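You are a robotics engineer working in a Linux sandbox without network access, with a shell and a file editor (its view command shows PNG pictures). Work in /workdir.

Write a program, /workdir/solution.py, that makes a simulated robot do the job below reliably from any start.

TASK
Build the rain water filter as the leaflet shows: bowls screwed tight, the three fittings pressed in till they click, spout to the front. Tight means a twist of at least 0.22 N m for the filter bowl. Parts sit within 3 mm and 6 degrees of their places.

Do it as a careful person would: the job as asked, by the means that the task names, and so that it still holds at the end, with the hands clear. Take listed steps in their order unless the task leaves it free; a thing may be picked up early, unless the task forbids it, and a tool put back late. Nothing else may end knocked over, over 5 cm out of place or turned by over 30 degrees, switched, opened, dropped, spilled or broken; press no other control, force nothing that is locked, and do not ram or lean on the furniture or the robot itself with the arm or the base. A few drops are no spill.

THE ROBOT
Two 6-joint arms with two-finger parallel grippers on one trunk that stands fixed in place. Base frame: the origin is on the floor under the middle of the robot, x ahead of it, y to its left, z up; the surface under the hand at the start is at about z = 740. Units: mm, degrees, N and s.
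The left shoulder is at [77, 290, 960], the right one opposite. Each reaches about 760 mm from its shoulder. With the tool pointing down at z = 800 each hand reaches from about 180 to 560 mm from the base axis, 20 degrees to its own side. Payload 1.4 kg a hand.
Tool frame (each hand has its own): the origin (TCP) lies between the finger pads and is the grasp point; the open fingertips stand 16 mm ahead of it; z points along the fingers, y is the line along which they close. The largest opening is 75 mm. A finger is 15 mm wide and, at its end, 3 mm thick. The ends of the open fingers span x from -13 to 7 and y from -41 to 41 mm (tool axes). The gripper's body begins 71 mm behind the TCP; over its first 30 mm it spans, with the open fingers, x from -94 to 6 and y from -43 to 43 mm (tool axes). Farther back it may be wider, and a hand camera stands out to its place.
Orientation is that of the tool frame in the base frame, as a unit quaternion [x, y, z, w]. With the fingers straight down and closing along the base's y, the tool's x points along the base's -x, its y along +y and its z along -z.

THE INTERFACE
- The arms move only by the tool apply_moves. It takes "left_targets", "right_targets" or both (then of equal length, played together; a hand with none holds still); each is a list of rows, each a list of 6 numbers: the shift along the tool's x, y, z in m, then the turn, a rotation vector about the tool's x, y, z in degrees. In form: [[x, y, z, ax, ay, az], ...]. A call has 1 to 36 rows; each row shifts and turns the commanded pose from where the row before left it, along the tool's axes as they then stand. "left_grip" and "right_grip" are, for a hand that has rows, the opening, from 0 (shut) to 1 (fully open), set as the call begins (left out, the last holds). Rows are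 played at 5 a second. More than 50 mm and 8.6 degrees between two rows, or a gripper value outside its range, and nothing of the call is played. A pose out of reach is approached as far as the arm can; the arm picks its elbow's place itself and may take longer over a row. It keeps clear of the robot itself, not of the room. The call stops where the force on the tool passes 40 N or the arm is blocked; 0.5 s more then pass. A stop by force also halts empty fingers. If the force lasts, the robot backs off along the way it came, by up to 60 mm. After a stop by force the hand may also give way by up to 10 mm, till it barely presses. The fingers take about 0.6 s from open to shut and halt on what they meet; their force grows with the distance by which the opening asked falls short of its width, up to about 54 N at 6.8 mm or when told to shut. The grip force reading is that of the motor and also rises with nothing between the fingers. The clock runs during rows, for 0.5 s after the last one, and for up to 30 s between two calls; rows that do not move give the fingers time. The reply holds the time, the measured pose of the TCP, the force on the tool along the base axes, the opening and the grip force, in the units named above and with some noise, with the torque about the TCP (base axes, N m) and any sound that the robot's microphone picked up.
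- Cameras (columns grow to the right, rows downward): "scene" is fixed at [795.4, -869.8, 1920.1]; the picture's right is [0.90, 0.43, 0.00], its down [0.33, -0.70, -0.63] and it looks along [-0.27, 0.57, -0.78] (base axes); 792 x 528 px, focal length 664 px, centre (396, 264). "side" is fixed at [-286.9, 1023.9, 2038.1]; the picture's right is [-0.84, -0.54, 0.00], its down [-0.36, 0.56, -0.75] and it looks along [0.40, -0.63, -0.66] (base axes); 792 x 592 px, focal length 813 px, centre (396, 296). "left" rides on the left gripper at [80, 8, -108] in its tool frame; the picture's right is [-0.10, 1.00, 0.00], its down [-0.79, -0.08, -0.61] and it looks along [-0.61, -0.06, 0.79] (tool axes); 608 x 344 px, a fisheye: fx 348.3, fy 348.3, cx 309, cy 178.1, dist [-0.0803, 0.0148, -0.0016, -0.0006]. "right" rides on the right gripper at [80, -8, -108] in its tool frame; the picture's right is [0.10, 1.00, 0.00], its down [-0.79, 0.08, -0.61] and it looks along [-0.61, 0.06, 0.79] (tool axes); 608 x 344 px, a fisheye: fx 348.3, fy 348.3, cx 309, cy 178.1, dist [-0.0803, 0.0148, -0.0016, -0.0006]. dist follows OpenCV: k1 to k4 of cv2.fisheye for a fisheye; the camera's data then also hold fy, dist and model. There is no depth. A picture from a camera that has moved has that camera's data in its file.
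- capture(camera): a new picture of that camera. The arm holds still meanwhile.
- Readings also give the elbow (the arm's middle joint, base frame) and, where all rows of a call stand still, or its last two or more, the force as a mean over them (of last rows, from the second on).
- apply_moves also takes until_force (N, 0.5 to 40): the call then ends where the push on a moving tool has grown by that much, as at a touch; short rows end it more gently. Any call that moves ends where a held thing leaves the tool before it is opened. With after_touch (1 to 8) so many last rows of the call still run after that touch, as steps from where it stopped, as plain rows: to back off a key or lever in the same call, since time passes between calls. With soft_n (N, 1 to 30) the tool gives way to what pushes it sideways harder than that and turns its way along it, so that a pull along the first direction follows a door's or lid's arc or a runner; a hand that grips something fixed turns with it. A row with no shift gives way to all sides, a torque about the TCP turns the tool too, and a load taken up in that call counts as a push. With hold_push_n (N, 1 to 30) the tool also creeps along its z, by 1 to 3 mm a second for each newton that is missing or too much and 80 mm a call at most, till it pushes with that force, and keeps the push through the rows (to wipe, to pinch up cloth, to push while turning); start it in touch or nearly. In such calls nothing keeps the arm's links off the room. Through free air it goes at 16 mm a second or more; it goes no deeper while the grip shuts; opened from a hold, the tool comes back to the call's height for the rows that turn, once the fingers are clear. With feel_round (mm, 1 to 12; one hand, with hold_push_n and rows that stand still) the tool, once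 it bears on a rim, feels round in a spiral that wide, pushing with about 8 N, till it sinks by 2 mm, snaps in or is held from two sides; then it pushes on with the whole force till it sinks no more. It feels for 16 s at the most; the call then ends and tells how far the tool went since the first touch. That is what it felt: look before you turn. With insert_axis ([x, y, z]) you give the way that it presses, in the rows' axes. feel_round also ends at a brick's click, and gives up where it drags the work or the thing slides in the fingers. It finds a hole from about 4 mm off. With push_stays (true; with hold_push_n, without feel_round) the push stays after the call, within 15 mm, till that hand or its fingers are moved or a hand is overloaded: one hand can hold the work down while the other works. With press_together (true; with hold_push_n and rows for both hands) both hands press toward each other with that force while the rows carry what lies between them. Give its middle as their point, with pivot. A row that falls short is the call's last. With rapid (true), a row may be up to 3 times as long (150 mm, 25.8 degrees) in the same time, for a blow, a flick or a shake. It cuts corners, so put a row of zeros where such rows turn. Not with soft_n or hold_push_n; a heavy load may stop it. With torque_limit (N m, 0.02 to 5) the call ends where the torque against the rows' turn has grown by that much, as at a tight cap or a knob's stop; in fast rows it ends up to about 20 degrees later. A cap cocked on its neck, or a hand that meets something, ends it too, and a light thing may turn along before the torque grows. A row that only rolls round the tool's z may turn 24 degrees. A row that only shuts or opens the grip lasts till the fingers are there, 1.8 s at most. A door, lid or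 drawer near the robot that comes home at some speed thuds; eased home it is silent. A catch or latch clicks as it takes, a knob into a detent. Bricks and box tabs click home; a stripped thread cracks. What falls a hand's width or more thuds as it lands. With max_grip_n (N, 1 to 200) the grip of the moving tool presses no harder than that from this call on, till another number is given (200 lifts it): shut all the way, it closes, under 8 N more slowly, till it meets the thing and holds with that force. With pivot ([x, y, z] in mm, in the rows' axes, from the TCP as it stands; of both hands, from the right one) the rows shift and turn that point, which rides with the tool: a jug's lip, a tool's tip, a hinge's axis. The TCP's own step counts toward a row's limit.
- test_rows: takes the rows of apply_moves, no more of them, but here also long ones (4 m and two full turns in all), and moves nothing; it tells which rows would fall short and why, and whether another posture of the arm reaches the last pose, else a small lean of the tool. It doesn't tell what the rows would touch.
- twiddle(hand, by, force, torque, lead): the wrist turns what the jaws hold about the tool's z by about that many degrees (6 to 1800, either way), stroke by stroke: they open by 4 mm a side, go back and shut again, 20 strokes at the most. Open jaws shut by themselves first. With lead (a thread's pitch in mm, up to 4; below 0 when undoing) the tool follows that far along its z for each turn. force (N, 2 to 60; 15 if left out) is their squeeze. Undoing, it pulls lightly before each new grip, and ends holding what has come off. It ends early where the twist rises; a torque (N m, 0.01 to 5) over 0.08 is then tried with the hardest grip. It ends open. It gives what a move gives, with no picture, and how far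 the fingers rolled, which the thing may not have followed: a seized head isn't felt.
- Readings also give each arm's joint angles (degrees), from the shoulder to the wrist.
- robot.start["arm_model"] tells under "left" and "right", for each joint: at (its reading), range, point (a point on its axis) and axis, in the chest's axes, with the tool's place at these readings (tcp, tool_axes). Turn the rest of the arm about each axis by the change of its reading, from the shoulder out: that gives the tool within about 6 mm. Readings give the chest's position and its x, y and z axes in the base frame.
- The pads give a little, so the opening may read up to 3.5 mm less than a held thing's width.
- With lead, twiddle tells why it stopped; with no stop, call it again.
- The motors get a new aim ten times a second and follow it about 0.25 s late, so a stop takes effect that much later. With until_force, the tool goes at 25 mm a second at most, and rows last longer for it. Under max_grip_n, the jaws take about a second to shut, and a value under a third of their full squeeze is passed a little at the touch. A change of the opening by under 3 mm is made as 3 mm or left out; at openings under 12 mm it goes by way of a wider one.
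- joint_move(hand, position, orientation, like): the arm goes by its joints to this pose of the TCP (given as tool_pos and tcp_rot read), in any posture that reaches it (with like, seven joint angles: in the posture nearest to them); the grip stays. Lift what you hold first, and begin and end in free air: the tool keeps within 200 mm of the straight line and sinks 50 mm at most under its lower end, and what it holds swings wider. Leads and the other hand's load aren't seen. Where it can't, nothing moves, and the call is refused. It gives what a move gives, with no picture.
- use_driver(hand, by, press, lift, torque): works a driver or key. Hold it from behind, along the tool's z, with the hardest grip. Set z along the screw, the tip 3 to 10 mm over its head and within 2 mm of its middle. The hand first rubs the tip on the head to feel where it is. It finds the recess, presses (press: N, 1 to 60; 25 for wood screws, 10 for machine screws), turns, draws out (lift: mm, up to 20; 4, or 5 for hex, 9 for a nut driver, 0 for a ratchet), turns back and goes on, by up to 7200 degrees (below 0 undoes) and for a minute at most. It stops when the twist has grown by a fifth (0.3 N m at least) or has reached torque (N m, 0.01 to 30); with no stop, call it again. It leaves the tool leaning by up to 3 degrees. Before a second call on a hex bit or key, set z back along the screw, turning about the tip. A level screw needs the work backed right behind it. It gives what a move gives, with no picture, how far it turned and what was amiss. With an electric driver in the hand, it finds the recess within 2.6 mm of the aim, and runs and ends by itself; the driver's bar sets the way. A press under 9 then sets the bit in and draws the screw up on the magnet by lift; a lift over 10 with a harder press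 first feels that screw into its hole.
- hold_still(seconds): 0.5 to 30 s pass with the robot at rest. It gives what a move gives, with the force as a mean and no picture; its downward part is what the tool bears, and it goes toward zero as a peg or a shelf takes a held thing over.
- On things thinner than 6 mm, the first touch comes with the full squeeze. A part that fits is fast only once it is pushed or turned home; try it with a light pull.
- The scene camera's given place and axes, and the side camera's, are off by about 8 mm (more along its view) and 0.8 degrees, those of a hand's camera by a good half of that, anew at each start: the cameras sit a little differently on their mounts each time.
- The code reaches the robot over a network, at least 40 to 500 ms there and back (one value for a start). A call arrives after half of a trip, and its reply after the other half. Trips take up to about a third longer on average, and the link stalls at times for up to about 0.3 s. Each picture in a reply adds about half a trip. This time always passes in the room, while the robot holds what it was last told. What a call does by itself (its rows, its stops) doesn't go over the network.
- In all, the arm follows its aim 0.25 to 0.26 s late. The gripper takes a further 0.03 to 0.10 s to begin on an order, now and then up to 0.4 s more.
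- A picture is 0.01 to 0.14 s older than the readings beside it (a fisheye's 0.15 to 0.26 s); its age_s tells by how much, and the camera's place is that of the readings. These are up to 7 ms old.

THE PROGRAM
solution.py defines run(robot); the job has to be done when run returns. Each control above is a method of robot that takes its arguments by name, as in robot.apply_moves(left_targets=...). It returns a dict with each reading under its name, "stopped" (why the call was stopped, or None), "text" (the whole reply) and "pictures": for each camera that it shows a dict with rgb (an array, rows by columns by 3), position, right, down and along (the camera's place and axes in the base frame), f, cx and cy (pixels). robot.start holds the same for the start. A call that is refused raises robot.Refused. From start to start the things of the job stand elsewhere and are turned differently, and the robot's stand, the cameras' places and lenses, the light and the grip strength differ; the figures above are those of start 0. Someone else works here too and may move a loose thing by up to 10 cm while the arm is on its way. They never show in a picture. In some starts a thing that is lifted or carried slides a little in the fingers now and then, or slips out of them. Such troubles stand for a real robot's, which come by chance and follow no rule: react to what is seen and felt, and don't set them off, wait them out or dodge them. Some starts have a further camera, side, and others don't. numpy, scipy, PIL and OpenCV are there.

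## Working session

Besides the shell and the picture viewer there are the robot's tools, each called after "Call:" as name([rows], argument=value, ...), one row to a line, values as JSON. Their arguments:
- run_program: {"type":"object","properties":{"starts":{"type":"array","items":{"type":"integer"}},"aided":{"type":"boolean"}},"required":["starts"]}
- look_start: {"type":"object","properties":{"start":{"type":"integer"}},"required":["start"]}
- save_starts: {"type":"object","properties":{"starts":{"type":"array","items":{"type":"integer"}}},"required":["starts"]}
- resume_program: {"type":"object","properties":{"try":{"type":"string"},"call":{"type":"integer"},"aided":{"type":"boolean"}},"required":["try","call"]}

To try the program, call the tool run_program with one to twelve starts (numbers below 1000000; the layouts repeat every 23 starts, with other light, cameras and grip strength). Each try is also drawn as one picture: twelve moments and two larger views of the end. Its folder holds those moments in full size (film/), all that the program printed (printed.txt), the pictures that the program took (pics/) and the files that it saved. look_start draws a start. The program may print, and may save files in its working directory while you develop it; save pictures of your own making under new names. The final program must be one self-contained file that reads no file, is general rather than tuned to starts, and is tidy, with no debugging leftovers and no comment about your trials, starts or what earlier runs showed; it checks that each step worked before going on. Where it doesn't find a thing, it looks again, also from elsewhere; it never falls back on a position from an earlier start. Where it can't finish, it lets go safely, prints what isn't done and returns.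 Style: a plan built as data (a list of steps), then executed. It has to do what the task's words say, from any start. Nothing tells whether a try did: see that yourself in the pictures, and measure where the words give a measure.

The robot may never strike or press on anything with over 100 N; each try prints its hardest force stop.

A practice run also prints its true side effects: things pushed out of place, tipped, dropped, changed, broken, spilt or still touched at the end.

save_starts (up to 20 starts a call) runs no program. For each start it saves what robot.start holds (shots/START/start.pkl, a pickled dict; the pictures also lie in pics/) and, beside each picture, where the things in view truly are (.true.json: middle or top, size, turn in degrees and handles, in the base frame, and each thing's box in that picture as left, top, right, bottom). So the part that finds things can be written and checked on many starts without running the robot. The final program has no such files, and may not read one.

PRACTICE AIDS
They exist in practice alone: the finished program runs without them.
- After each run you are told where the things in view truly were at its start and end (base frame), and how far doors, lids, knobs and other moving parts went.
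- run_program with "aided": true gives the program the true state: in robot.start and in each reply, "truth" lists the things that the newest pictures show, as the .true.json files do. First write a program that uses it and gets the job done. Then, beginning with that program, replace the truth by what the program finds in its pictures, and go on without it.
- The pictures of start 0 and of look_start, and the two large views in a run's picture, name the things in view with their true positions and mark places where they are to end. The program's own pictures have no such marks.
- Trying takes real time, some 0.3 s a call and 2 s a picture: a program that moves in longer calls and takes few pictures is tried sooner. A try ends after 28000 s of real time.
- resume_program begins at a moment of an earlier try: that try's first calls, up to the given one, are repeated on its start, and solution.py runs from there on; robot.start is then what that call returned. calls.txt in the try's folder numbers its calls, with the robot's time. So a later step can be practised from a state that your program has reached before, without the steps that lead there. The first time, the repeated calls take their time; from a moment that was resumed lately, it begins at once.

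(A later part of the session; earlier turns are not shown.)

```bash
cd /workdir; sed -n 420,565p src/h_work.py; cat src/e_arm.py
```

```text
            height = max(pose[2, 3] - TABLE - self.PITCH * turned / 360, seat.home)
            return bias @ self.seat_pose(y, height) @ rz(angle) @ hold.tool

        thing.lost, thing.threaded, twist_felt = True, True, 0.0
        self.grip(kind, hold, goal(0), 30)
        while twist_felt < 0.45 and turned < 1500:
            angles = np.linspace(0, stroke, int(abs(stroke) / 35) + 2)
            for start, end in zip(angles, angles[1:]):
                twist_felt, turned = self.swing(arm, goal, start, end, 2.5), turned + start - end
                if twist_felt > 0.45:
                    break
            arm.relax()
            arm.wait(3, hold.opening)
            self.swing(arm, goal, end, 0)
            arm.wait(5, 0, max_grip_n=30 if twist_felt < 0.45 else 200)
        for angle in np.arange(0, max(stroke, -30), -1.5):
            twist_felt = self.swing(arm, goal, angle, angle - 1.5)
            if twist_felt > 0.8:
                break
        self.let_go(kind, hold)
        thing.pose, thing.lost = self.seat_pose(y, seat.home), False
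        if twist_felt < 0.55 or turned < 360 * (seat.loose - seat.home) / self.PITCH - 200:
            self.watcher.refit(thing, self.watcher.views(thing.middle, 220, 2, start=3), 1, 5)
        thing.fast = twist_felt > 0.55 and self.sits(thing, y) and thing.pose[2, 3] < TABLE + seat.home + 3
        if not thing.fast:
            thing.threaded = twist_felt > 0.45
            raise Trouble('the bowl is not screwed home')

    def astray(self, thing):
        """The turn that brings a thing in its port to the front without passing the bowls."""
        return 0.0 if thing.kind.round else (90 - heading((inv(self.cell.manifold.pose) @ thing.pose)[:3, 0])) % 360 - 270

    def swivel(self, arm, thing, goal, turn):
        """Turns the spout in the hand till the pictures show it facing the front; tells whether they do."""
        start, y = 0.0, thing.seat
        for _ in range(5):
            self.swing(arm, goal, start, turn, 1.5)
            thing.pose = self.seat_pose(y, SEATS[SPOUT].home + 2, 180 - self.astray(thing) + turn - start)
            if not self.watcher.refit(thing, [self.cell.look(arm)], 0.8, 1.2):
                return False
            start, turn = turn, turn + self.astray(thing)
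            if not 1.5 < abs(turn - start) < 20:
                break
        return abs(turn - start) < 2.5

    def press(self, kind, y):
        """Turns a fitting the right way round in its port and presses it in."""
        thing, seat, part = self.seated(kind, y), SEATS[kind], BARB if kind is HOSE_TAIL else kind
        if thing.fast:
            return
        for _ in range(4):
            wanted = self.astray(thing)
            pose = self.seat_pose(y, np.clip(thing.pose[2, 3] - TABLE, seat.home + 1, seat.loose + 1), 180 - wanted)
            hold, turn = Planner(self.cell, thing, part=part).turning_hold(pose, wanted)
            if not hold:
                self.carry([thing], y)
                break
            arm = hold.arm
            pose = self.approach(thing, hold, pose).bias @ pose
            thing.lost = True
            self.grip(part, hold, pose @ hold.tool)
            ready = kind.round or self.swivel(arm, thing, lambda angle: pose @ rz(angle) @ hold.tool, turn)
            if ready and self.click(arm, inv(hold.tool)[:3, 3]):
                thing.pose, thing.lost, thing.fast = self.seat_pose(y, seat.home), False, True
            self.let_go(part, hold)
            if thing.fast:
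                return
            self.watcher.seek(thing)
            if ready or not self.sits(thing, y):
                break
        raise Trouble(f'the {kind.name} has not clicked home')

    def click(self, arm, foot):
        """Presses harder and harder till the fitting in the hand clicks."""
        arm.sounds, posture = '', arm.q
        for force in (6, 12, 17, 22, 26, 30):
            with contextlib.suppress(Trouble):
                arm.push([0.9 * force, 0.95 * force, force, 0.97 * force, 6, 6], foot, posture)
            if 'snap' in arm.sounds or 'click' in arm.sounds:
                return True
        return False


# ---------------------------------------------------------------- the plan

@dataclass
class Step:
    words: str
    kind: Kind
    y: float
    actions: tuple
    needed: bool = True


def make_plan(cell, labels):
    """The leaflet's stages in their order; within a stage the steps' order is free."""
    def necks(*kinds):
        side = np.mean([apply(inv(cell.manifold.pose), t.middle)[1] for t in cell.things if t.kind in kinds])
        return sorted(NECKS, key=lambda y: -abs(y - side))

    fittings = [(kind, PORTS[kind.name]) for kind in (HOSE_TAIL, GAUGE, SPOUT)]
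    return [[Step(f'the {kind.name} laid within reach', kind, y, ('clear',), False) for kind, y in fittings],
            [Step(f'the seal on neck {NECKS.index(y) + 1}', SEAL, y, ('place',)) for y in necks(SEAL)],
            [Step(f'the {labels[y].name} in its neck', labels[y], y, ('place',)) for y in necks(*labels.values())],
            [Step(f'the bowl screwed on neck {NECKS.index(y) + 1}', BOWL, y, ('place', 'screw')) for y in necks(BOWL)],
            [Step(f'the {kind.name} pressed in', kind, y, ('place', 'press')) for kind, y in fittings]]


def attempt(action, *arguments):
    """Tells whether the action went through."""
    try:
        action(*arguments)
    except (Trouble, ArithmeticError, LookupError, ValueError) as trouble:
        print(f'Trouble: {trouble}.')
        return False
    return True


def execute(builder, plan):
    """Does the plan's stages as far as that goes; returns the steps that are left."""
    for k, stage in enumerate(plan):
        waiting = list(stage)
        for step in [step for _ in range(2) for step in stage for _ in range(3)]:
            if step in waiting:
                if all(attempt(getattr(builder, action), step.kind, step.y) for action in step.actions):
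                    waiting.remove(step)
                elif not any(attempt(builder.recover) for _ in range(3)):
                    return [step for step in sum(plan[k + 1:], waiting) if step.needed]
        if any(step.needed for step in waiting):
            return sum(plan[k + 1:], waiting)
    return []


def build(builder):
    left = execute(builder, make_plan(builder.cell, builder.watcher.survey()))
    print('Not done: ' + '; '.join(step.words for step in left) + '.' if left else 'The filter is built.')


def run(robot):
    builder = Builder(robot)
    if not attempt(build, builder):
        print('Not done: the whole filter.')
    for arm in builder.cell.arms.values():
        if arm.held:
            attempt(builder.abandon, arm)
        attempt(builder.cell.park, arm)


# ---------------------------------------------------------------- an arm

class Arm:
    """One arm, steered by its joints; they are soft and lag behind their aim by their friction."""
    STIFFNESS = np.array([80.0, 80, 80, 10, 10, 10])
    LAG = {1: np.array([0.45, 1.1, 0.65, 0.85, 0.6, 0.6]), -1: np.array([-0.45, -1.45, -1.05, -0.85, -0.6, -0.6])}
    RUN_UP = np.array([0.5, 0.8, 0.8, 1.2, 1.2, 1.2])

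    def __init__(self, robot, hand):
        self.robot, self.hand, self.calibration = robot, hand, Calibration(hand)
        self.lag = {sign: lag.copy() for sign, lag in self.LAG.items()}
        self.way, self.trim = np.ones(6), np.zeros(6)
        self.tints, self.sounds, self.snags, self.synced = [], '', [], True
        self.held, self.grasp, self.width = None, None, 0.0
        self.read(robot.start)
        self.expect(self.reading)

    def read(self, reply):
        q = np.delete(reply[self.hand + '_joint angles'], 2)
        J = np.radians(jacobian(self.hand, q)[:3])
        short = reply[self.hand + '_tool_pos'] - forward(self.hand, q)[:3, 3]
        self.reading = q + J.T @ np.linalg.solve(J @ J.T + np.eye(3), short)
        self.opening = float(reply[self.hand + '_opening'])
        self.force = np.array(reply.get(self.hand + '_mean force', reply[self.hand + '_contact_force']), float)
        self.torque = np.array(reply[self.hand + '_torque'], float)
        self.sounds += ' '.join(line for line in reply.get('text', '').lower().splitlines() if line.startswith('heard'))

    @property
    def q(self):
        return self.reading + Calibration.PLAY * np.clip((self.aim - self.reading) / 0.3, -1, 1)

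    @property
    def tool(self):
        return self.calibration.tool(self.q)

    def joints(self, T):
        return self.calibration.joints(T)

    def load(self):
        return [(self.held.pieces, self.tool @ self.grasp)] if self.held else []

    def lead(self):
        return np.where(self.way > 0, self.lag[1], self.lag[-1]) + self.trim

    def expect(self, aim):
        """Takes the robot to be aiming exactly at this posture."""
        self.aim, self.command = aim.copy(), forward(self.hand, aim)

    def rows(self, aims):
        """The rows for some aims, and the pose they command in the end; each makes up for the rounding of the last."""
        rows, command, fine = [], self.command, np.array([10, 10, 10, 100, 100, 100])
        for pose in forward(self.hand, aims):
            row = np.round(untwist(inv(command) @ pose) * fine) / fine
            rows.append((row / (1000, 1000, 1000, 1, 1, 1)).tolist())
            command = command @ twist(row)
        return rows, command

    def play(self, aims, opening=None, **options):
        """Sends the joints through these aims, one a row."""
        if not self.synced:
            self.resync()
        steps, first, last = [], self.aim, self.aim
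        for aim in np.clip(aims, Q_LOW + 0.3, Q_HIGH - 0.3):
            aim[2] = max(aim[2], 17.0)
            span = untwist(inv(forward(self.hand, last)) @ forward(self.hand, aim))
            count = int(max(norm(span[:3]) / 42, norm(span[3:]) / 7.5)) + 1
            steps += [last + (aim - last) * (k + 1) / count for k in range(count)]
            last = aim
        if opening is not None:
            options[self.hand + '_grip'] = float(np.clip(opening / 75, 0, 1))
        for k in range(0, len(steps), 36):
            rows, command = self.rows(steps[k:k + 36])
            try:
                reply = self.robot.apply_moves(**{self.hand + '_targets': rows}, **options)
            except self.robot.Refused as refusal:
                raise Trouble(f'a move was refused: {refusal}') from refusal
            self.read(reply)
            self.aim, self.command = steps[k:k + 36][-1], command
            if reply['stopped'] or 'out of reach' in reply['text']:
                self.expect(self.reading)
                self.synced = False
                if reply['stopped'] or np.abs(steps - first).max() > 0.5:
                    raise Trouble(f"the {self.hand} arm was stopped: {reply['stopped'] or 'it fell short'}")

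    def resync(self):
        """Makes the aim known again after a stop."""
        aim = np.clip(self.reading, Q_LOW + 2, Q_HIGH - 2)
        T = forward(self.hand, aim)
        try:
            self.read(self.robot.joint_move(hand=self.hand, position=T[:3, 3].tolist(), like=np.insert(aim, 2, 0).tolist(),
                                            orientation=Rotation.from_matrix(T[:3, :3]).as_quat().tolist()))
            self.expect(aim)
        except self.robot.Refused:
            pass
        self.synced = True

    def wait(self, rows=2, opening=None, **options):
        self.play([self.aim] * rows, opening, **options)

    def aims_for(self, postures, extra=0.0):
        """Aims that lead the postures by the friction of the joints as they move."""
        aims, last = [], self.q
        for q in postures:
            moved = np.abs(q - last) > 0.12
            way = np.where(moved, np.sign(q - last), self.way)
            self.trim[way != self.way] = 0
            self.way, last = way, np.where(moved, q, last)
            aims.append(q + self.lead() + extra)
        return aims

    def follow(self, postures, opening=None, rest=2, **options):
        aims = self.aims_for(postures)
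        self.play(aims + aims[-1:] * rest, opening, **options)

    def line(self, goal, step=8.0):
        """Postures along the straight line from where the tool is, slowing down at the end."""
        span = untwist(inv(self.tool) @ goal)
        count = int(max(norm(span[:3]), 4 * norm(span[3:])) / step) + 1
        shares = np.r_[np.arange(1, count), count - 0.55, count - 0.2, count] / count
        postures = self.joints(np.array([blend(self.tool, goal, s) for s in shares]))
        if leeway(postures).min() < 0:
            raise Trouble(f'a pose is out of reach of the {self.hand} arm')
        return postures

    def glide(self, goal, step=8.0, opening=None):
        self.follow(self.line(goal, step), opening)

    def withdraw(self, way, step=6.0, **options):
        """Shifts the tool, as far as the arm reaches."""
        postures = self.joints(shift(np.linspace(0, way, int(norm(way) / step) + 2)[1:]) @ self.tool)
        within = np.minimum.accumulate(leeway(postures)) > min(-2, leeway(self.q) - 1)
        if within.any():
            self.follow(postures[within], **options)

    def miss(self, goal, point=(0, 0, 0)):
        """How far a point of the tool lies from where it would be at the goal."""
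        return apply(self.tool, point) - apply(goal, point)

    def settle(self, goal, back, point=(0, 0, 0), tolerance=1.0, along=3.0, tries=6):
        """Runs up to the goal from back (a shift), again and again till the point is close across that way."""
        q, start = self.joints(goal), self.joints(shift(back) @ goal)
        if min(leeway(q), leeway(start)) < 0:
            raise Trouble(f'a pose is out of reach of the {self.hand} arm')
        way = np.where(q >= start, 1, -1)
        start = q - way * np.maximum(np.abs(q - start), self.RUN_UP)
        trim = np.zeros(6)
        for attempt in range(tries):
            self.follow([start], rest=1)
            for _ in range(2):
                stuck = (q - self.q) * way < 0.4 * self.RUN_UP
                if stuck.any():
                    self.play([self.aim + (start - self.q) * stuck] * 2)
            self.way, self.trim = way, trim
            self.play([start + (q - start) * s + self.lead() for s in (0.3, 0.55, 0.75, 0.9, 1, 1, 1)])
            error = np.clip(q - self.q, -1, 1)
            for sign, lag in self.lag.items():
                lag[:] = np.clip(lag + 0.15 * (error + trim) * (way == sign), self.LAG[sign] - 0.6, self.LAG[sign] + 0.6)
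            trim = 0.85 * trim + (0.65 if attempt == 0 else 0.4) * error
            self.trim = self.aim - q - np.where(way > 0, self.lag[1], self.lag[-1])
            miss = self.miss(goal, point)
            if attempt and norm(miss) > 10:
                raise Trouble(f'something is in the way of the {self.hand} arm')
            if max(norm(np.cross(miss, unit(back))) / tolerance, abs(miss @ unit(back)) / along) < 1 + 0.3 * attempt:
                break

    def bend_for(self, force, point, torque=(0, 0, 0)):
        """How much farther the joints have to aim for the tool to exert this force at a place, and this torque."""
        J = jacobian(self.hand, self.reading)
        moment = np.cross(point - self.tool[:3, 3], force) / 1000 + torque
        return np.degrees((J[:3].T @ force / 1000 + J[3:].T @ moment) / self.STIFFNESS)

    def push(self, forces, point, q):
        """Pushes straight down with one force after the other at a point of the tool, which is held up near the posture q."""
        bend = self.bend_for(-UP, apply(self.tool, point))
        way = np.where(np.abs(bend) * max(forces) > 0.4, np.sign(bend), self.way)
        self.trim[way != self.way], self.way = 0, way
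        self.play([q + self.lead() + force * bend for force in forces])

    def relax(self):
        self.trim = np.zeros(6)
        self.play([self.q + 0.5 * self.lead()] * 2)
```

```bash
cd /workdir; cat src/f_cell.py src/c_things.py
```

```text
# ---------------------------------------------------------------- the work place

@functools.cache
def gripper_balls(opening):
    """Balls that fill the gripper, its wrist and its camera: x, y, z and radius in the tool frame."""
    balls = []
    for z in (14.5, 10, 4, -3, -11, -20, -30, -41, -52):
        near, far, inner, outer = (np.interp(-z, -FINGER[:, 0], FINGER[:, k]) for k in (1, 2, 3, 5))
        r = (outer - inner) / 2
        balls += [(x, side * (opening / 2 + inner + r), z, r) for side in (1, -1)
                  for x in np.linspace(near - r, far + r, int((near - far) / max(5, 1.6 * r)) + 1)]
    wide = max(opening / 2 + 15, 43)
    balls += [(x, y, -70, 13) for x in (-80, -61, -42, -22, -3) for y in np.linspace(-wide, wide, 6)]
    balls += [(x, y, -90, 20) for x in (-73, -42, -10) for y in (-22, 22)]
    balls += [(-44, 0, z, r) for z, r in ((-118, 32), (-145, 34), (-175, 42))]
    return np.array(balls + [(x, 0, -126, 9) for x in (0, 17, 34, 51)] + [(83, y, -121, 22) for y in (-8, 8)])


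def allowance(balls):
    """How much closer than usual each ball may come down to what stands firm: the fingertips may almost touch it."""
    return 5 * ramp(balls[:, 2], -12, 4) * (balls[:, 3] > 0)


def gaps(points, radii, obstacles, far):
    """The least gap, up to far, between each set of balls and the obstacles, given as (pieces, pose)."""
    count = points.shape[1]
    least, points = np.full(len(points), float(far)), points.reshape(-1, 3)
    reach = np.tile(radii, len(least)) + far
    low, high = points.T - reach, points.T + reach
    for pieces, T in obstacles:
        corners = apply(T, np.vstack([piece.points for piece in pieces]))
        near = np.nonzero(low[2] < corners[:, 2].max())[0]
        for axis in (1, 0):
            near = near[(low[axis, near] < corners[:, axis].max()) & (high[axis, near] > corners[:, axis].min())]
        local, rows, radius = apply(inv(T), points[near]), near // count, radii[near % count]
        for piece in pieces if len(near) else ():
            rough = norm(np.maximum(np.maximum(piece.points.min(0) - local, local - piece.points.max(0)), 0))
            k = np.nonzero((rough - radius < least[rows]) | (rough == 0))[0]
            exact = (local[k] @ piece.normals.T + piece.offsets).max(1, initial=-np.inf)
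            np.minimum.at(least, rows[k], np.where(exact > 0, np.maximum(exact, rough[k]), exact) - radius[k])
    return least


def limb_gaps(points, radii, a, b):
    """The least distance between each set of balls and the stretch from its a to its b."""
    offsets, span = points - a[:, None], (b - a)[:, None]
    share = np.clip(np.sum(offsets * span, -1) / np.sum(span ** 2, -1), 0, 1)
    return (norm(offsets - share[..., None] * span) - radii).min(1)


@dataclass(eq=False)
class Thing:
    """A thing on the table.

    Seat is its place along the manifold once it is there. It is lost while it has to be looked for, faint if it
    shows badly in pictures, threaded once it is being screwed on, and fast once it is tight or has clicked.
    """
    kind: Kind
    pose: np.ndarray
    seat: float = None
    lost: bool = False
    missed: int = 0
    faint: bool = False
    threaded: bool = False
    fast: bool = False

    def shows_in(self, fit):
        return fit.share > (0.2 if self.kind is BOWL else 0.3) * (0.6 if self.faint else 1)

    @property
    def pieces(self):
        return self.kind.pieces

    @property
    def middle(self):
        return apply(self.pose, self.kind.middle)


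class Cell:
    """The robot and what it knows of the things before it."""
    PLATFORM = [block('dark', (-70, 168), (-436, 436), (795, 856))]
    HAUNT = [prism('dark', 140, 0, 95, sides=12)]

    def __init__(self, robot):
        self.robot = robot
        self.arms = {hand: Arm(robot, hand) for hand in SIDE}
        self.manifold, self.things, self.unknown = None, [], []
        self.random = np.random.default_rng(0)

    def other(self, arm):
        return next(a for a in self.arms.values() if a is not arm)

    def standing(self, *but):
        held = [arm.held for arm in self.arms.values()]
        return [t for t in [self.manifold, *self.things] if t and not t.lost and t not in but and t not in held]

    def scenery(self, *but):
        return [(t.pieces, t.pose) for t in self.standing(*but)]

    # -- moving

    def clearance(self, *arguments, **options):
        return self.clearances(*arguments, **options).min(0)

    def clearances(self, arm, q, opening=None, but=(), extra=(), load=True, far=50):
        """The least gaps, for each posture, between the arm with its load and what is known, and where things may be."""
        balls = gripper_balls(round(arm.opening if opening is None else opening))
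        if load and arm.held:
            balls = np.vstack([balls, np.pad(apply(arm.grasp, arm.held.kind.skin), ((0, 0), (0, 1)))])
        values = arm.calibration.values
        frames = [arm.calibration.foot(values) @ T for T in links(arm.hand, np.atleast_2d(q) + values[5:11])]
        base, shoulder, elbow, wrist = (T[:, :3, 3] for T in frames[:4])
        hand = apply(frames[6], balls[:, :3])
        own = [limb_gaps(hand, balls[:, 3] + 55, shoulder, elbow), limb_gaps(hand, balls[:, 3] + 68, base, base - 100 * UP)]
        fore = np.stack([wrist + (elbow - wrist) * s for s in (0, 0.25, 0.5)], 1)
        motor = apply(frames[3], [(48, 0, -74), (74, 0, -74)])
        points = np.concatenate([hand, fore, motor], 1)
        radii, raised = np.r_[balls[:, 3], 45, 45, 40, 40, 40], points + np.outer(np.pad(allowance(balls), (0, 5)), UP)
        firm, loose = ([(t.pieces, t.pose) for t in self.standing(*but) if (t.kind in FIRM) == wanted] for wanted in (True, False))
        loose += [*self.unknown, *extra, (self.PLATFORM, arm.calibration.foot(values))]
        haunts = [(self.HAUNT, shift(*t.middle[:2], TABLE)) for t in self.things if t.lost]
        table = (raised[..., 2] - radii).min(1) - TABLE
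        known = np.min([*own, table, gaps(raised, radii, firm, far), gaps(points, radii, loose, far)], 0)
        return np.array([known, gaps(points, radii, haunts, far)])

    def path(self, arm, corners, step):
        postures = []
        for a, b in zip(corners, corners[1:]):
            count = int(np.abs((b - a) * (9, 10, 7, 5, 4, 4)).max() / step) + 1
            postures += [a + (b - a) * (k + 1) / count for k in range(count)]
        return np.array(postures)

    def route(self, arm, goal, opening):
        """Corners of a way through free air to a posture."""
        start = arm.q
        ends = self.clearances(arm, [start, goal], opening)
        lifts = [np.array([0, -a, -b, 0, 0, 0]) for a, b in ((0, 0), (7, 0), (14, 0), (24, -4), (36, -10), (12, 14))]
        ways = sorted(((a, b) for a in lifts for b in lifts), key=lambda pair: np.abs(pair).sum())
        ways = [[start + a, goal + b] for a, b in ways]
        ways += [[start + a, (start + goal) / 2 + lifts[3] + self.random.normal(0, 15, 6), goal + b]
                 for a in lifts[1:] for b in lifts[1:]]
        best = (-np.inf, None)
        for middle in ways:
            corners = [start, *middle, goal]
            postures = self.path(arm, corners, 16)
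            if leeway(postures).min() < min(1, leeway(start), leeway(goal)) - 0.01:
                continue
            tips = forward(arm.hand, np.vstack([start, postures, goal]))[:, :3, 3]
            need = np.minimum(25, np.minimum(ends[:, :1] - 2 + 0.2 * norm(tips[1:-1] - tips[0]),
                                             ends[:, 1:] - 2 + 0.2 * norm(tips[1:-1] - tips[-1])))
            spare = ((self.clearances(arm, postures, opening) - need) * [[1], [0.2]]).min()
            if spare > best[0]:
                best = (spare, corners)
            if spare >= 0:
                break
        if best[0] < -12:
            raise Trouble(f'no free way for the {arm.hand} arm')
        return best[1]

    def travel(self, arm, goal, opening=None):
        """Takes the arm to a posture, after moving the other one out of the way."""
        if not np.allclose(goal, self.rest_posture(arm)):
            self.park(self.other(arm))
        if opening is not None and opening < arm.opening:
            arm.wait(1, opening)
        corners = self.route(arm, goal, opening)
        postures = self.path(arm, corners, 7.5)
        pace = np.where(self.clearance(arm, postures) > 45, 4, 2)
        chosen, k = [], 0
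        while k < len(postures) - 1:
            chosen.append(postures[k])
            k += pace[k:k + 6].min()
        arm.follow(chosen + [goal], opening)

    @staticmethod
    def rest_posture(arm):
        return np.array([-38.0, 0, 95, 75, 90, 0])

    def park(self, arm):
        if np.abs(arm.q - self.rest_posture(arm)).max() > 6:
            self.travel(arm, self.rest_posture(arm))

    # -- looking

    def look(self, arm):
        """Takes a picture with the hand's camera, and learns from the manifold in it."""
        picture = self.robot.capture(camera=arm.hand)['pictures'][arm.hand]
        calibration, q = arm.calibration, arm.q
        shot = Shot(picture, calibration.camera(q), arm.tints)
        if len(calibration.finger_sightings) < 3 and not arm.held:
            calibration.learn_mount(shot, arm.opening)
        shot.pose = calibration.camera(q)
        shot.hide(gripper_pieces(arm.opening), inv(calibration.mount()))
        others = self.scenery(self.manifold) + arm.load()
        deck = apply(self.manifold.pose, np.transpose(grid([-40, 40], np.linspace(-210, 210, 8), [DECK])))
        sighting = calibration.learn(shot, q, self.manifold, others) if shot.sees(deck).sum() >= 4 else None
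        shot.arm, shot.q, shot.sighting = arm, q, sighting
        shot.pose = calibration.camera(q, sighting)
        shot.bias = calibration.camera(q) @ inv(shot.pose)
        return shot

    def viewpoint(self, arm, target, azimuth, depression, distance, roll=0.0):
        """A free posture from which the camera sees the target past the fingers, as nearly as can be from there."""
        a, d, r = grid(np.arange(-60, 61, 15), np.arange(-30, 31, 10), np.array([1, 1.15, 1.3, 1.55, 1.9]))
        cost = np.abs(a) / 30 + np.abs(d) / 15 + (r - 1) * 5
        sight = shift(target) @ rz(azimuth + a) @ ry(np.clip(depression + d, 12, 88) + 90) @ rz(90.0 + roll)
        cameras = sight @ shift(0, 0, -distance * r) @ rx(-13.0)
        postures = arm.joints(cameras @ inv(arm.calibration.mount()))
        order = [k for k in np.argsort(cost) if leeway(postures[k]) > 4]
        for k in order[:120]:
            if self.in_sight(cameras[k], target) and self.clearance(arm, postures[k])[0] > 22:
                return postures[k]
        return None

    def in_sight(self, camera, target):
        eye = camera[:3, 3]
        reach = norm(target - eye) - 45
        for pieces, T in self.scenery():
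            local, ray = apply(inv(T), eye), unit(target - eye) @ T[:3, :3]
            if any(piece.hit(local, ray[None])[0] < reach for piece in pieces):
                return False
        return True

    def bearing(self, arm, point):
        return heading(point - (60, 300 * SIDE[arm.hand], 0))

    def calibrate(self, arm):
        """Looks at the manifold from several sides; returns the pictures."""
        s, shots = SIDE[arm.hand], []
        for y, azimuth, depression, distance, roll in ((30, -10, 50, 400, 0), (130, -35, 55, 300, 10), (150, 15, 35, 300, -12),
                                                       (-20, -50, 28, 300, -8), (0, 5, 42, 260, 14), (-110, -30, 35, 330, 0)):
            target = apply(self.manifold.pose, (0, y * s, DECK))
            posture = self.viewpoint(arm, target, azimuth * s, depression, distance, roll)
            if posture is not None:
                self.travel(arm, posture)
                shots.append(self.look(arm))
        if len(arm.calibration.sightings) < 3:
            raise Trouble(f'the {arm.hand} camera does not make out the manifold')
        return shots

    def table_points(self):
        x, y, _ = self.manifold.pose[:3, 3]
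        points = np.transpose(grid(np.arange(x - 260, x + 240, 30), np.arange(y - 570, y + 600, 30), [TABLE + 15]))
        behind = (points[:, 0] > x + 130) & (np.abs(points[:, 1] - y + 55) < 190)
        return points[~behind & (norm(np.abs(points[:, :2]) - (60, 300)) < 690)]

    def sweep(self, arm, points, wanted, model):
        """Yields pictures till each point on the arm's side has been seen as often as wanted says."""
        s = SIDE[arm.hand]
        radius, swing, height, tilt, roll = grid([200, 280, 360, 440], np.arange(-60, 61, 12), [930, 1010], [0, 18, 36], [-35, 0, 35])
        spots = np.c_[60 + radius * np.cos(np.radians(swing)), 300 * s + radius * np.sin(np.radians(swing)), height]
        postures = arm.joints(tool_pose(spots, swing + roll, tilt))
        postures = postures[leeway(postures) > 5]
        postures = postures[self.clearance(arm, postures) > 25]
        seen = apply(inv(arm.calibration.tool(postures) @ arm.calibration.mount()), points)
        pixels = model.lens.project(seen)
        blind = cv2.dilate(model.blind, np.ones((25, 25), np.uint8))
        covers = model.lens.inside(pixels, 22) & (pick(blind, pixels) == 0) & (norm(seen) < 520)
        for _ in range(7):
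            gain = covers @ (np.maximum(wanted, 0) ** 2 * (points[:, 1] * s > -60))
            best = np.argmax(gain / (1 + np.abs(postures - arm.q).max(1) / 300))
            if gain[best] < 12:
                return
            self.travel(arm, postures[best])
            wanted -= covers[best]
            covers[np.abs(postures - postures[best]).max(1) < 20] = False
            yield self.look(arm)


# ---------------------------------------------------------------- the things

DECK = 32.8
PORT_TOP = 45.9
NECK_TOP = DECK + 14
NECKS = (85.0, -10.0, -105.0)
PORTS = {'hose tail': 197.0, 'gauge': 150.0, 'spout': -178.0}
LABEL_OFFSET, LABEL_HEIGHT = 27.5, 18.1


def manifold_pieces():
    body = Piece('blue', [[x * (42 - a), y * (215 - b), z] for x in (1, -1) for y in (1, -1) for a, b, z in
                          ((0, 3, 2), (3, 0, 2), (0, 3, DECK - 3), (3, 0, DECK - 3), (3, 3, DECK))])
    pieces = [body, block('plate', (-52, 52), (-218, 218), (0, 2))]
    for y in PORTS.values():
        pieces += [prism('grey', 10.9, DECK - 1, PORT_TOP, at=(0, y)),
                   prism('hole', 4.9, PORT_TOP, PORT_TOP + 0.05, at=(0, y), sides=16)]
    for y, colour in zip(NECKS, ('white', 'black', 'orange')):
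        pieces += [prism('blue', 23, DECK - 1, NECK_TOP, at=(0, y)),
                   block(colour, (-42.05, -42), y + LABEL_OFFSET + np.array([-6.45, 6.45]), (9.7, 26.6))]
    return pieces


@dataclass(eq=False)
class Kind:
    """A sort of thing. Its origin is the middle of its foot, and z is its axis.

    A rest is a way of standing or lying: a turn, a height over the table, and the heights over that of the level
    slices that show it best. A grip is a height on the axis, the point of the tool that goes there, and its drawback.
    A wayside is a turn in which it may be put down on the table for a new grasp, and its drawback.
    """
    name: str
    pieces: list
    rests: list = ()
    round: bool = True
    width: float = 0.0
    grips: list = ()
    waysides: list = ((np.eye(4), 0),)

    def __post_init__(self):
        points = np.vstack([np.linspace(p.points[a], p.points[b], int(math.dist(p.points[a], p.points[b]) / 8) + 2)
                            for p in self.pieces for a, b in p.edges[:, :2]])
        self.skin = points[np.unique(np.round(points / 7), axis=0, return_index=True)[1]]
        self.corners = np.vstack([p.points for p in self.pieces])
        self.middle = (points.min(0) + points.max(0)) / 2
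        self.radius = norm(points - self.middle).max()

    def resting(self, turned, on=0.0):
        """The pose for this turn, with the middle over the origin and the lowest point at a height over the table."""
        middle = apply(turned, self.middle)
        return shift(-middle[0], -middle[1], TABLE + on - apply(turned, self.corners)[:, 2].min()) @ turned

    def tidy(self, pose):
        """The pose with its axis as in a rest, if it is close to one; a round thing is spun to a level y axis."""
        axis, middle = pose[:3, 2], apply(pose, self.middle)
        off = min((angle_between(turned[:3, 2], UP) - angle_between(axis, UP) for turned, _, _ in self.rests), key=abs)
        if abs(off) < (10 if self is GAUGE else 5) and (self.round or abs(axis[2]) < 0.5):
            pose = shift(middle) @ twist(np.r_[0, 0, 0, off * unit(np.cross(UP, axis))]) @ shift(-middle) @ pose
        return frame(pose[:3, 3], pose[:3, 2], pose[:3, 0] if abs(pose[2, 2]) > 0.999 else UP) if self.round else pose


UPRIGHT, LYING, UPSIDE_DOWN = np.eye(4), ry(90.0), ry(180.0)
HOLES = (-63.3, 0.0, 63.3)
HOLDER_TOP, STEM = 22.0, 12.0


def cartridge(name, colour):
    return Kind(name, [prism(colour, 17.6, 0, 82), prism('bore', 5.5, 82, 82.05, sides=12)],
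                [(UPRIGHT, 0, (75,)), (UPRIGHT, 0, (28,)), (LYING, 0, (18,))], width=36, grips=[(66, (-3, 0, 2), 0), (60, (0, 0, 7), 0.5)],
                waysides=[(UPRIGHT, 0), (LYING, 3)])


MANIFOLD = Kind('manifold', manifold_pieces(), round=False)
LEAFLET = Kind('leaflet', [Piece('white', [[x + d, y, z] for x, z in ((-96.5, 0), (54, 267)) for y in (-210, 210) for d in (0, 12)])],
               [(UPRIGHT, 0, (12, 40))], round=False)
SEAL_REST = Kind('seal rest', [block('wood', (-35, 35), (-135, 135), (0, 8))] +
                 [block('wood', (x - 3, x + 3), (-125, 125), (8, 16)) for x in (-12, 12)], [(UPRIGHT, 0, (6,))], round=False)
HOLDER = Kind('fittings holder', [block('wood', (-25, 25), (-95, 95), (0, HOLDER_TOP))] +
              [prism('hole', 5.2, HOLDER_TOP, HOLDER_TOP + 0.05, at=(0, y), sides=12) for y in HOLES],
              [(UPRIGHT, 0, (18,))], round=False)
SEAL = Kind('seal', hoop('red', 26.6, 2.8), [(UPRIGHT, 16, (3,)), (UPRIGHT, 0, (3,))],
            width=5.5, grips=[(2.8, (-0.5, y, 12), 0) for y in (26.4, -26.4)])
CARTRIDGES = {'white': cartridge('pleated cartridge', 'white'), 'black': cartridge('carbon cartridge', 'black'),
              'orange': cartridge('resin cartridge', 'orange')}
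BOWL = Kind('bowl', [prism('blue', 29.6, 1.5, 11.5), prism('glass', 27.9, 0, 80.5), prism('glass', 27.9, 80.5, 85.5, top=21),
                     prism('blue', 16.1, 85.5, 98.6)], [(UPRIGHT, 0, (6, 70, 93)), (ry(91.0), 0, (34, 55))],
            width=56, grips=[(68, (-4, 0, 0), 0), (56, (-3, 0, 2), 0.4), (72, (0, 0, 7), 0.8), (56, (0, 0, 10), 1.6)],
            waysides=[(UPRIGHT, 0), (ry(91.0), 3)])
HOSE_TAIL = Kind('hose tail', [prism('brass', 4.6, 0.4, STEM), prism('brass', 9.7, STEM, 25.6), prism('brass', 5.9, 25.6, 47.3, top=5.2)],
                 [(LYING, 0, (12,)), (UPRIGHT, 0, (24, 40))], width=20,
                 grips=[(21.5, (0, 0, 9), 0), (21.5, (0, 0, 11), 0.4)], waysides=[(LYING, 0)])
BARB = Kind("hose tail's barb", HOSE_TAIL.pieces, width=12, grips=[(35, (0, 0, 9), 0), (37, (0, 0, 9), 0.3)])
GAUGE = Kind('gauge', [prism('brass', 4.7, 0.4, STEM), prism('brass', 7.3, STEM, 25.5), prism('steel', 18, 25.5, 40),
                       prism('white', 16.8, 40, 40.05)],
             [(UPRIGHT, 0, (40,)), (UPSIDE_DOWN, 0, (18, 34)), (ry(155.0), 0, (28, 40)), (LYING, 0, (18,)), (ry(61.5), 0, (8,))],
             width=36, grips=[(33, (-1, 0, 6), 0), (31, (0, 0, 10), 0.6)], waysides=[(ry(61.5), 0), (LYING, 1)])
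SPOUT = Kind('spout', [prism('white', 4.7, 0, STEM), prism('white', 10.5, STEM, 50), bar('chrome', 4.2, (10, 0, 44), (41.7, 0, 44)),
                       bar('chrome', 4.2, (40.7, 0, 44.7), (46.2, 0, 37.5)), bar('chrome', 4.2, (46, 0, 38.5), (46.7, 0, 26.5))],
             [(UPRIGHT, HOLDER_TOP - STEM, (45,)), (UPRIGHT, 0, (40,)), (rx(90.0) @ rz(-8.0), 0, (9,)), (rx(-90.0) @ rz(8.0), 0, (9,))],
             round=False, width=21, grips=[(34, (-1, 0, 5), 0), (26, (0, 0, 9), 0.3), (23, (0, 0, 11), 0.6), (17, (0, 0, 11), 1.2)],
             waysides=[(rx(90.0) @ rz(-8.0), 0), (rx(-90.0) @ rz(8.0), 0)])
FIRM = {MANIFOLD: DECK, SEAL_REST: 16.0, HOLDER: HOLDER_TOP}


# Each row is a section of a finger: z, its two ends in x, then how far it stands out inside and outside at these ends.
FINGER = np.array([[16, 6.7, -5.4, 0.06, 0.03, 2.85, 2.5], [-9.6, 6.4, -26.1, 0.08, 0.37, 7.4, 4],
                   [-48, 8, -63.4, 2.2, 3.6, 21.35, 10], [-60, 9.7, -92, 4, 2.1, 23.35, 20]])


def finger_sections(opening):
    """The corners of both fingers, by finger, section and corner."""
    return np.array([[[[x, side * (opening / 2 + y), z] for x, y in ((near, a), (far, b), (far, d), (near, c))]
                      for z, near, far, a, b, c, d in FINGER] for side in (1, -1)])


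def gripper_pieces(opening):
    fingers = [Piece('dark', f[k:k + 2].reshape(-1, 3)) for f in finger_sections(opening) for k in range(3)]
    half = max(opening / 2 + 27, 52)
    return fingers + [block('dark', (-93, 11), (-half, half), (-75, -57))]


@dataclass
class Seat:
    """Heights of a part's foot on the manifold: clear of all, at the rim of its hole, let go, loose, and home."""
    clear: float
    rim: float
    release: float
    loose: float
    home: float


SEATS = {SEAL: Seat(NECK_TOP + 35, NECK_TOP, NECK_TOP, DECK, DECK),
         BOWL: Seat(DECK + 102, NECK_TOP, NECK_TOP, NECK_TOP, NECK_TOP - 9.3),
         **dict.fromkeys(CARTRIDGES.values(), Seat(NECK_TOP + 30, NECK_TOP, DECK, DECK, DECK)),
         **dict.fromkeys((HOSE_TAIL, GAUGE, SPOUT), Seat(PORT_TOP + 25, PORT_TOP, PORT_TOP - 9, PORT_TOP - 9, PORT_TOP - STEM))}
```

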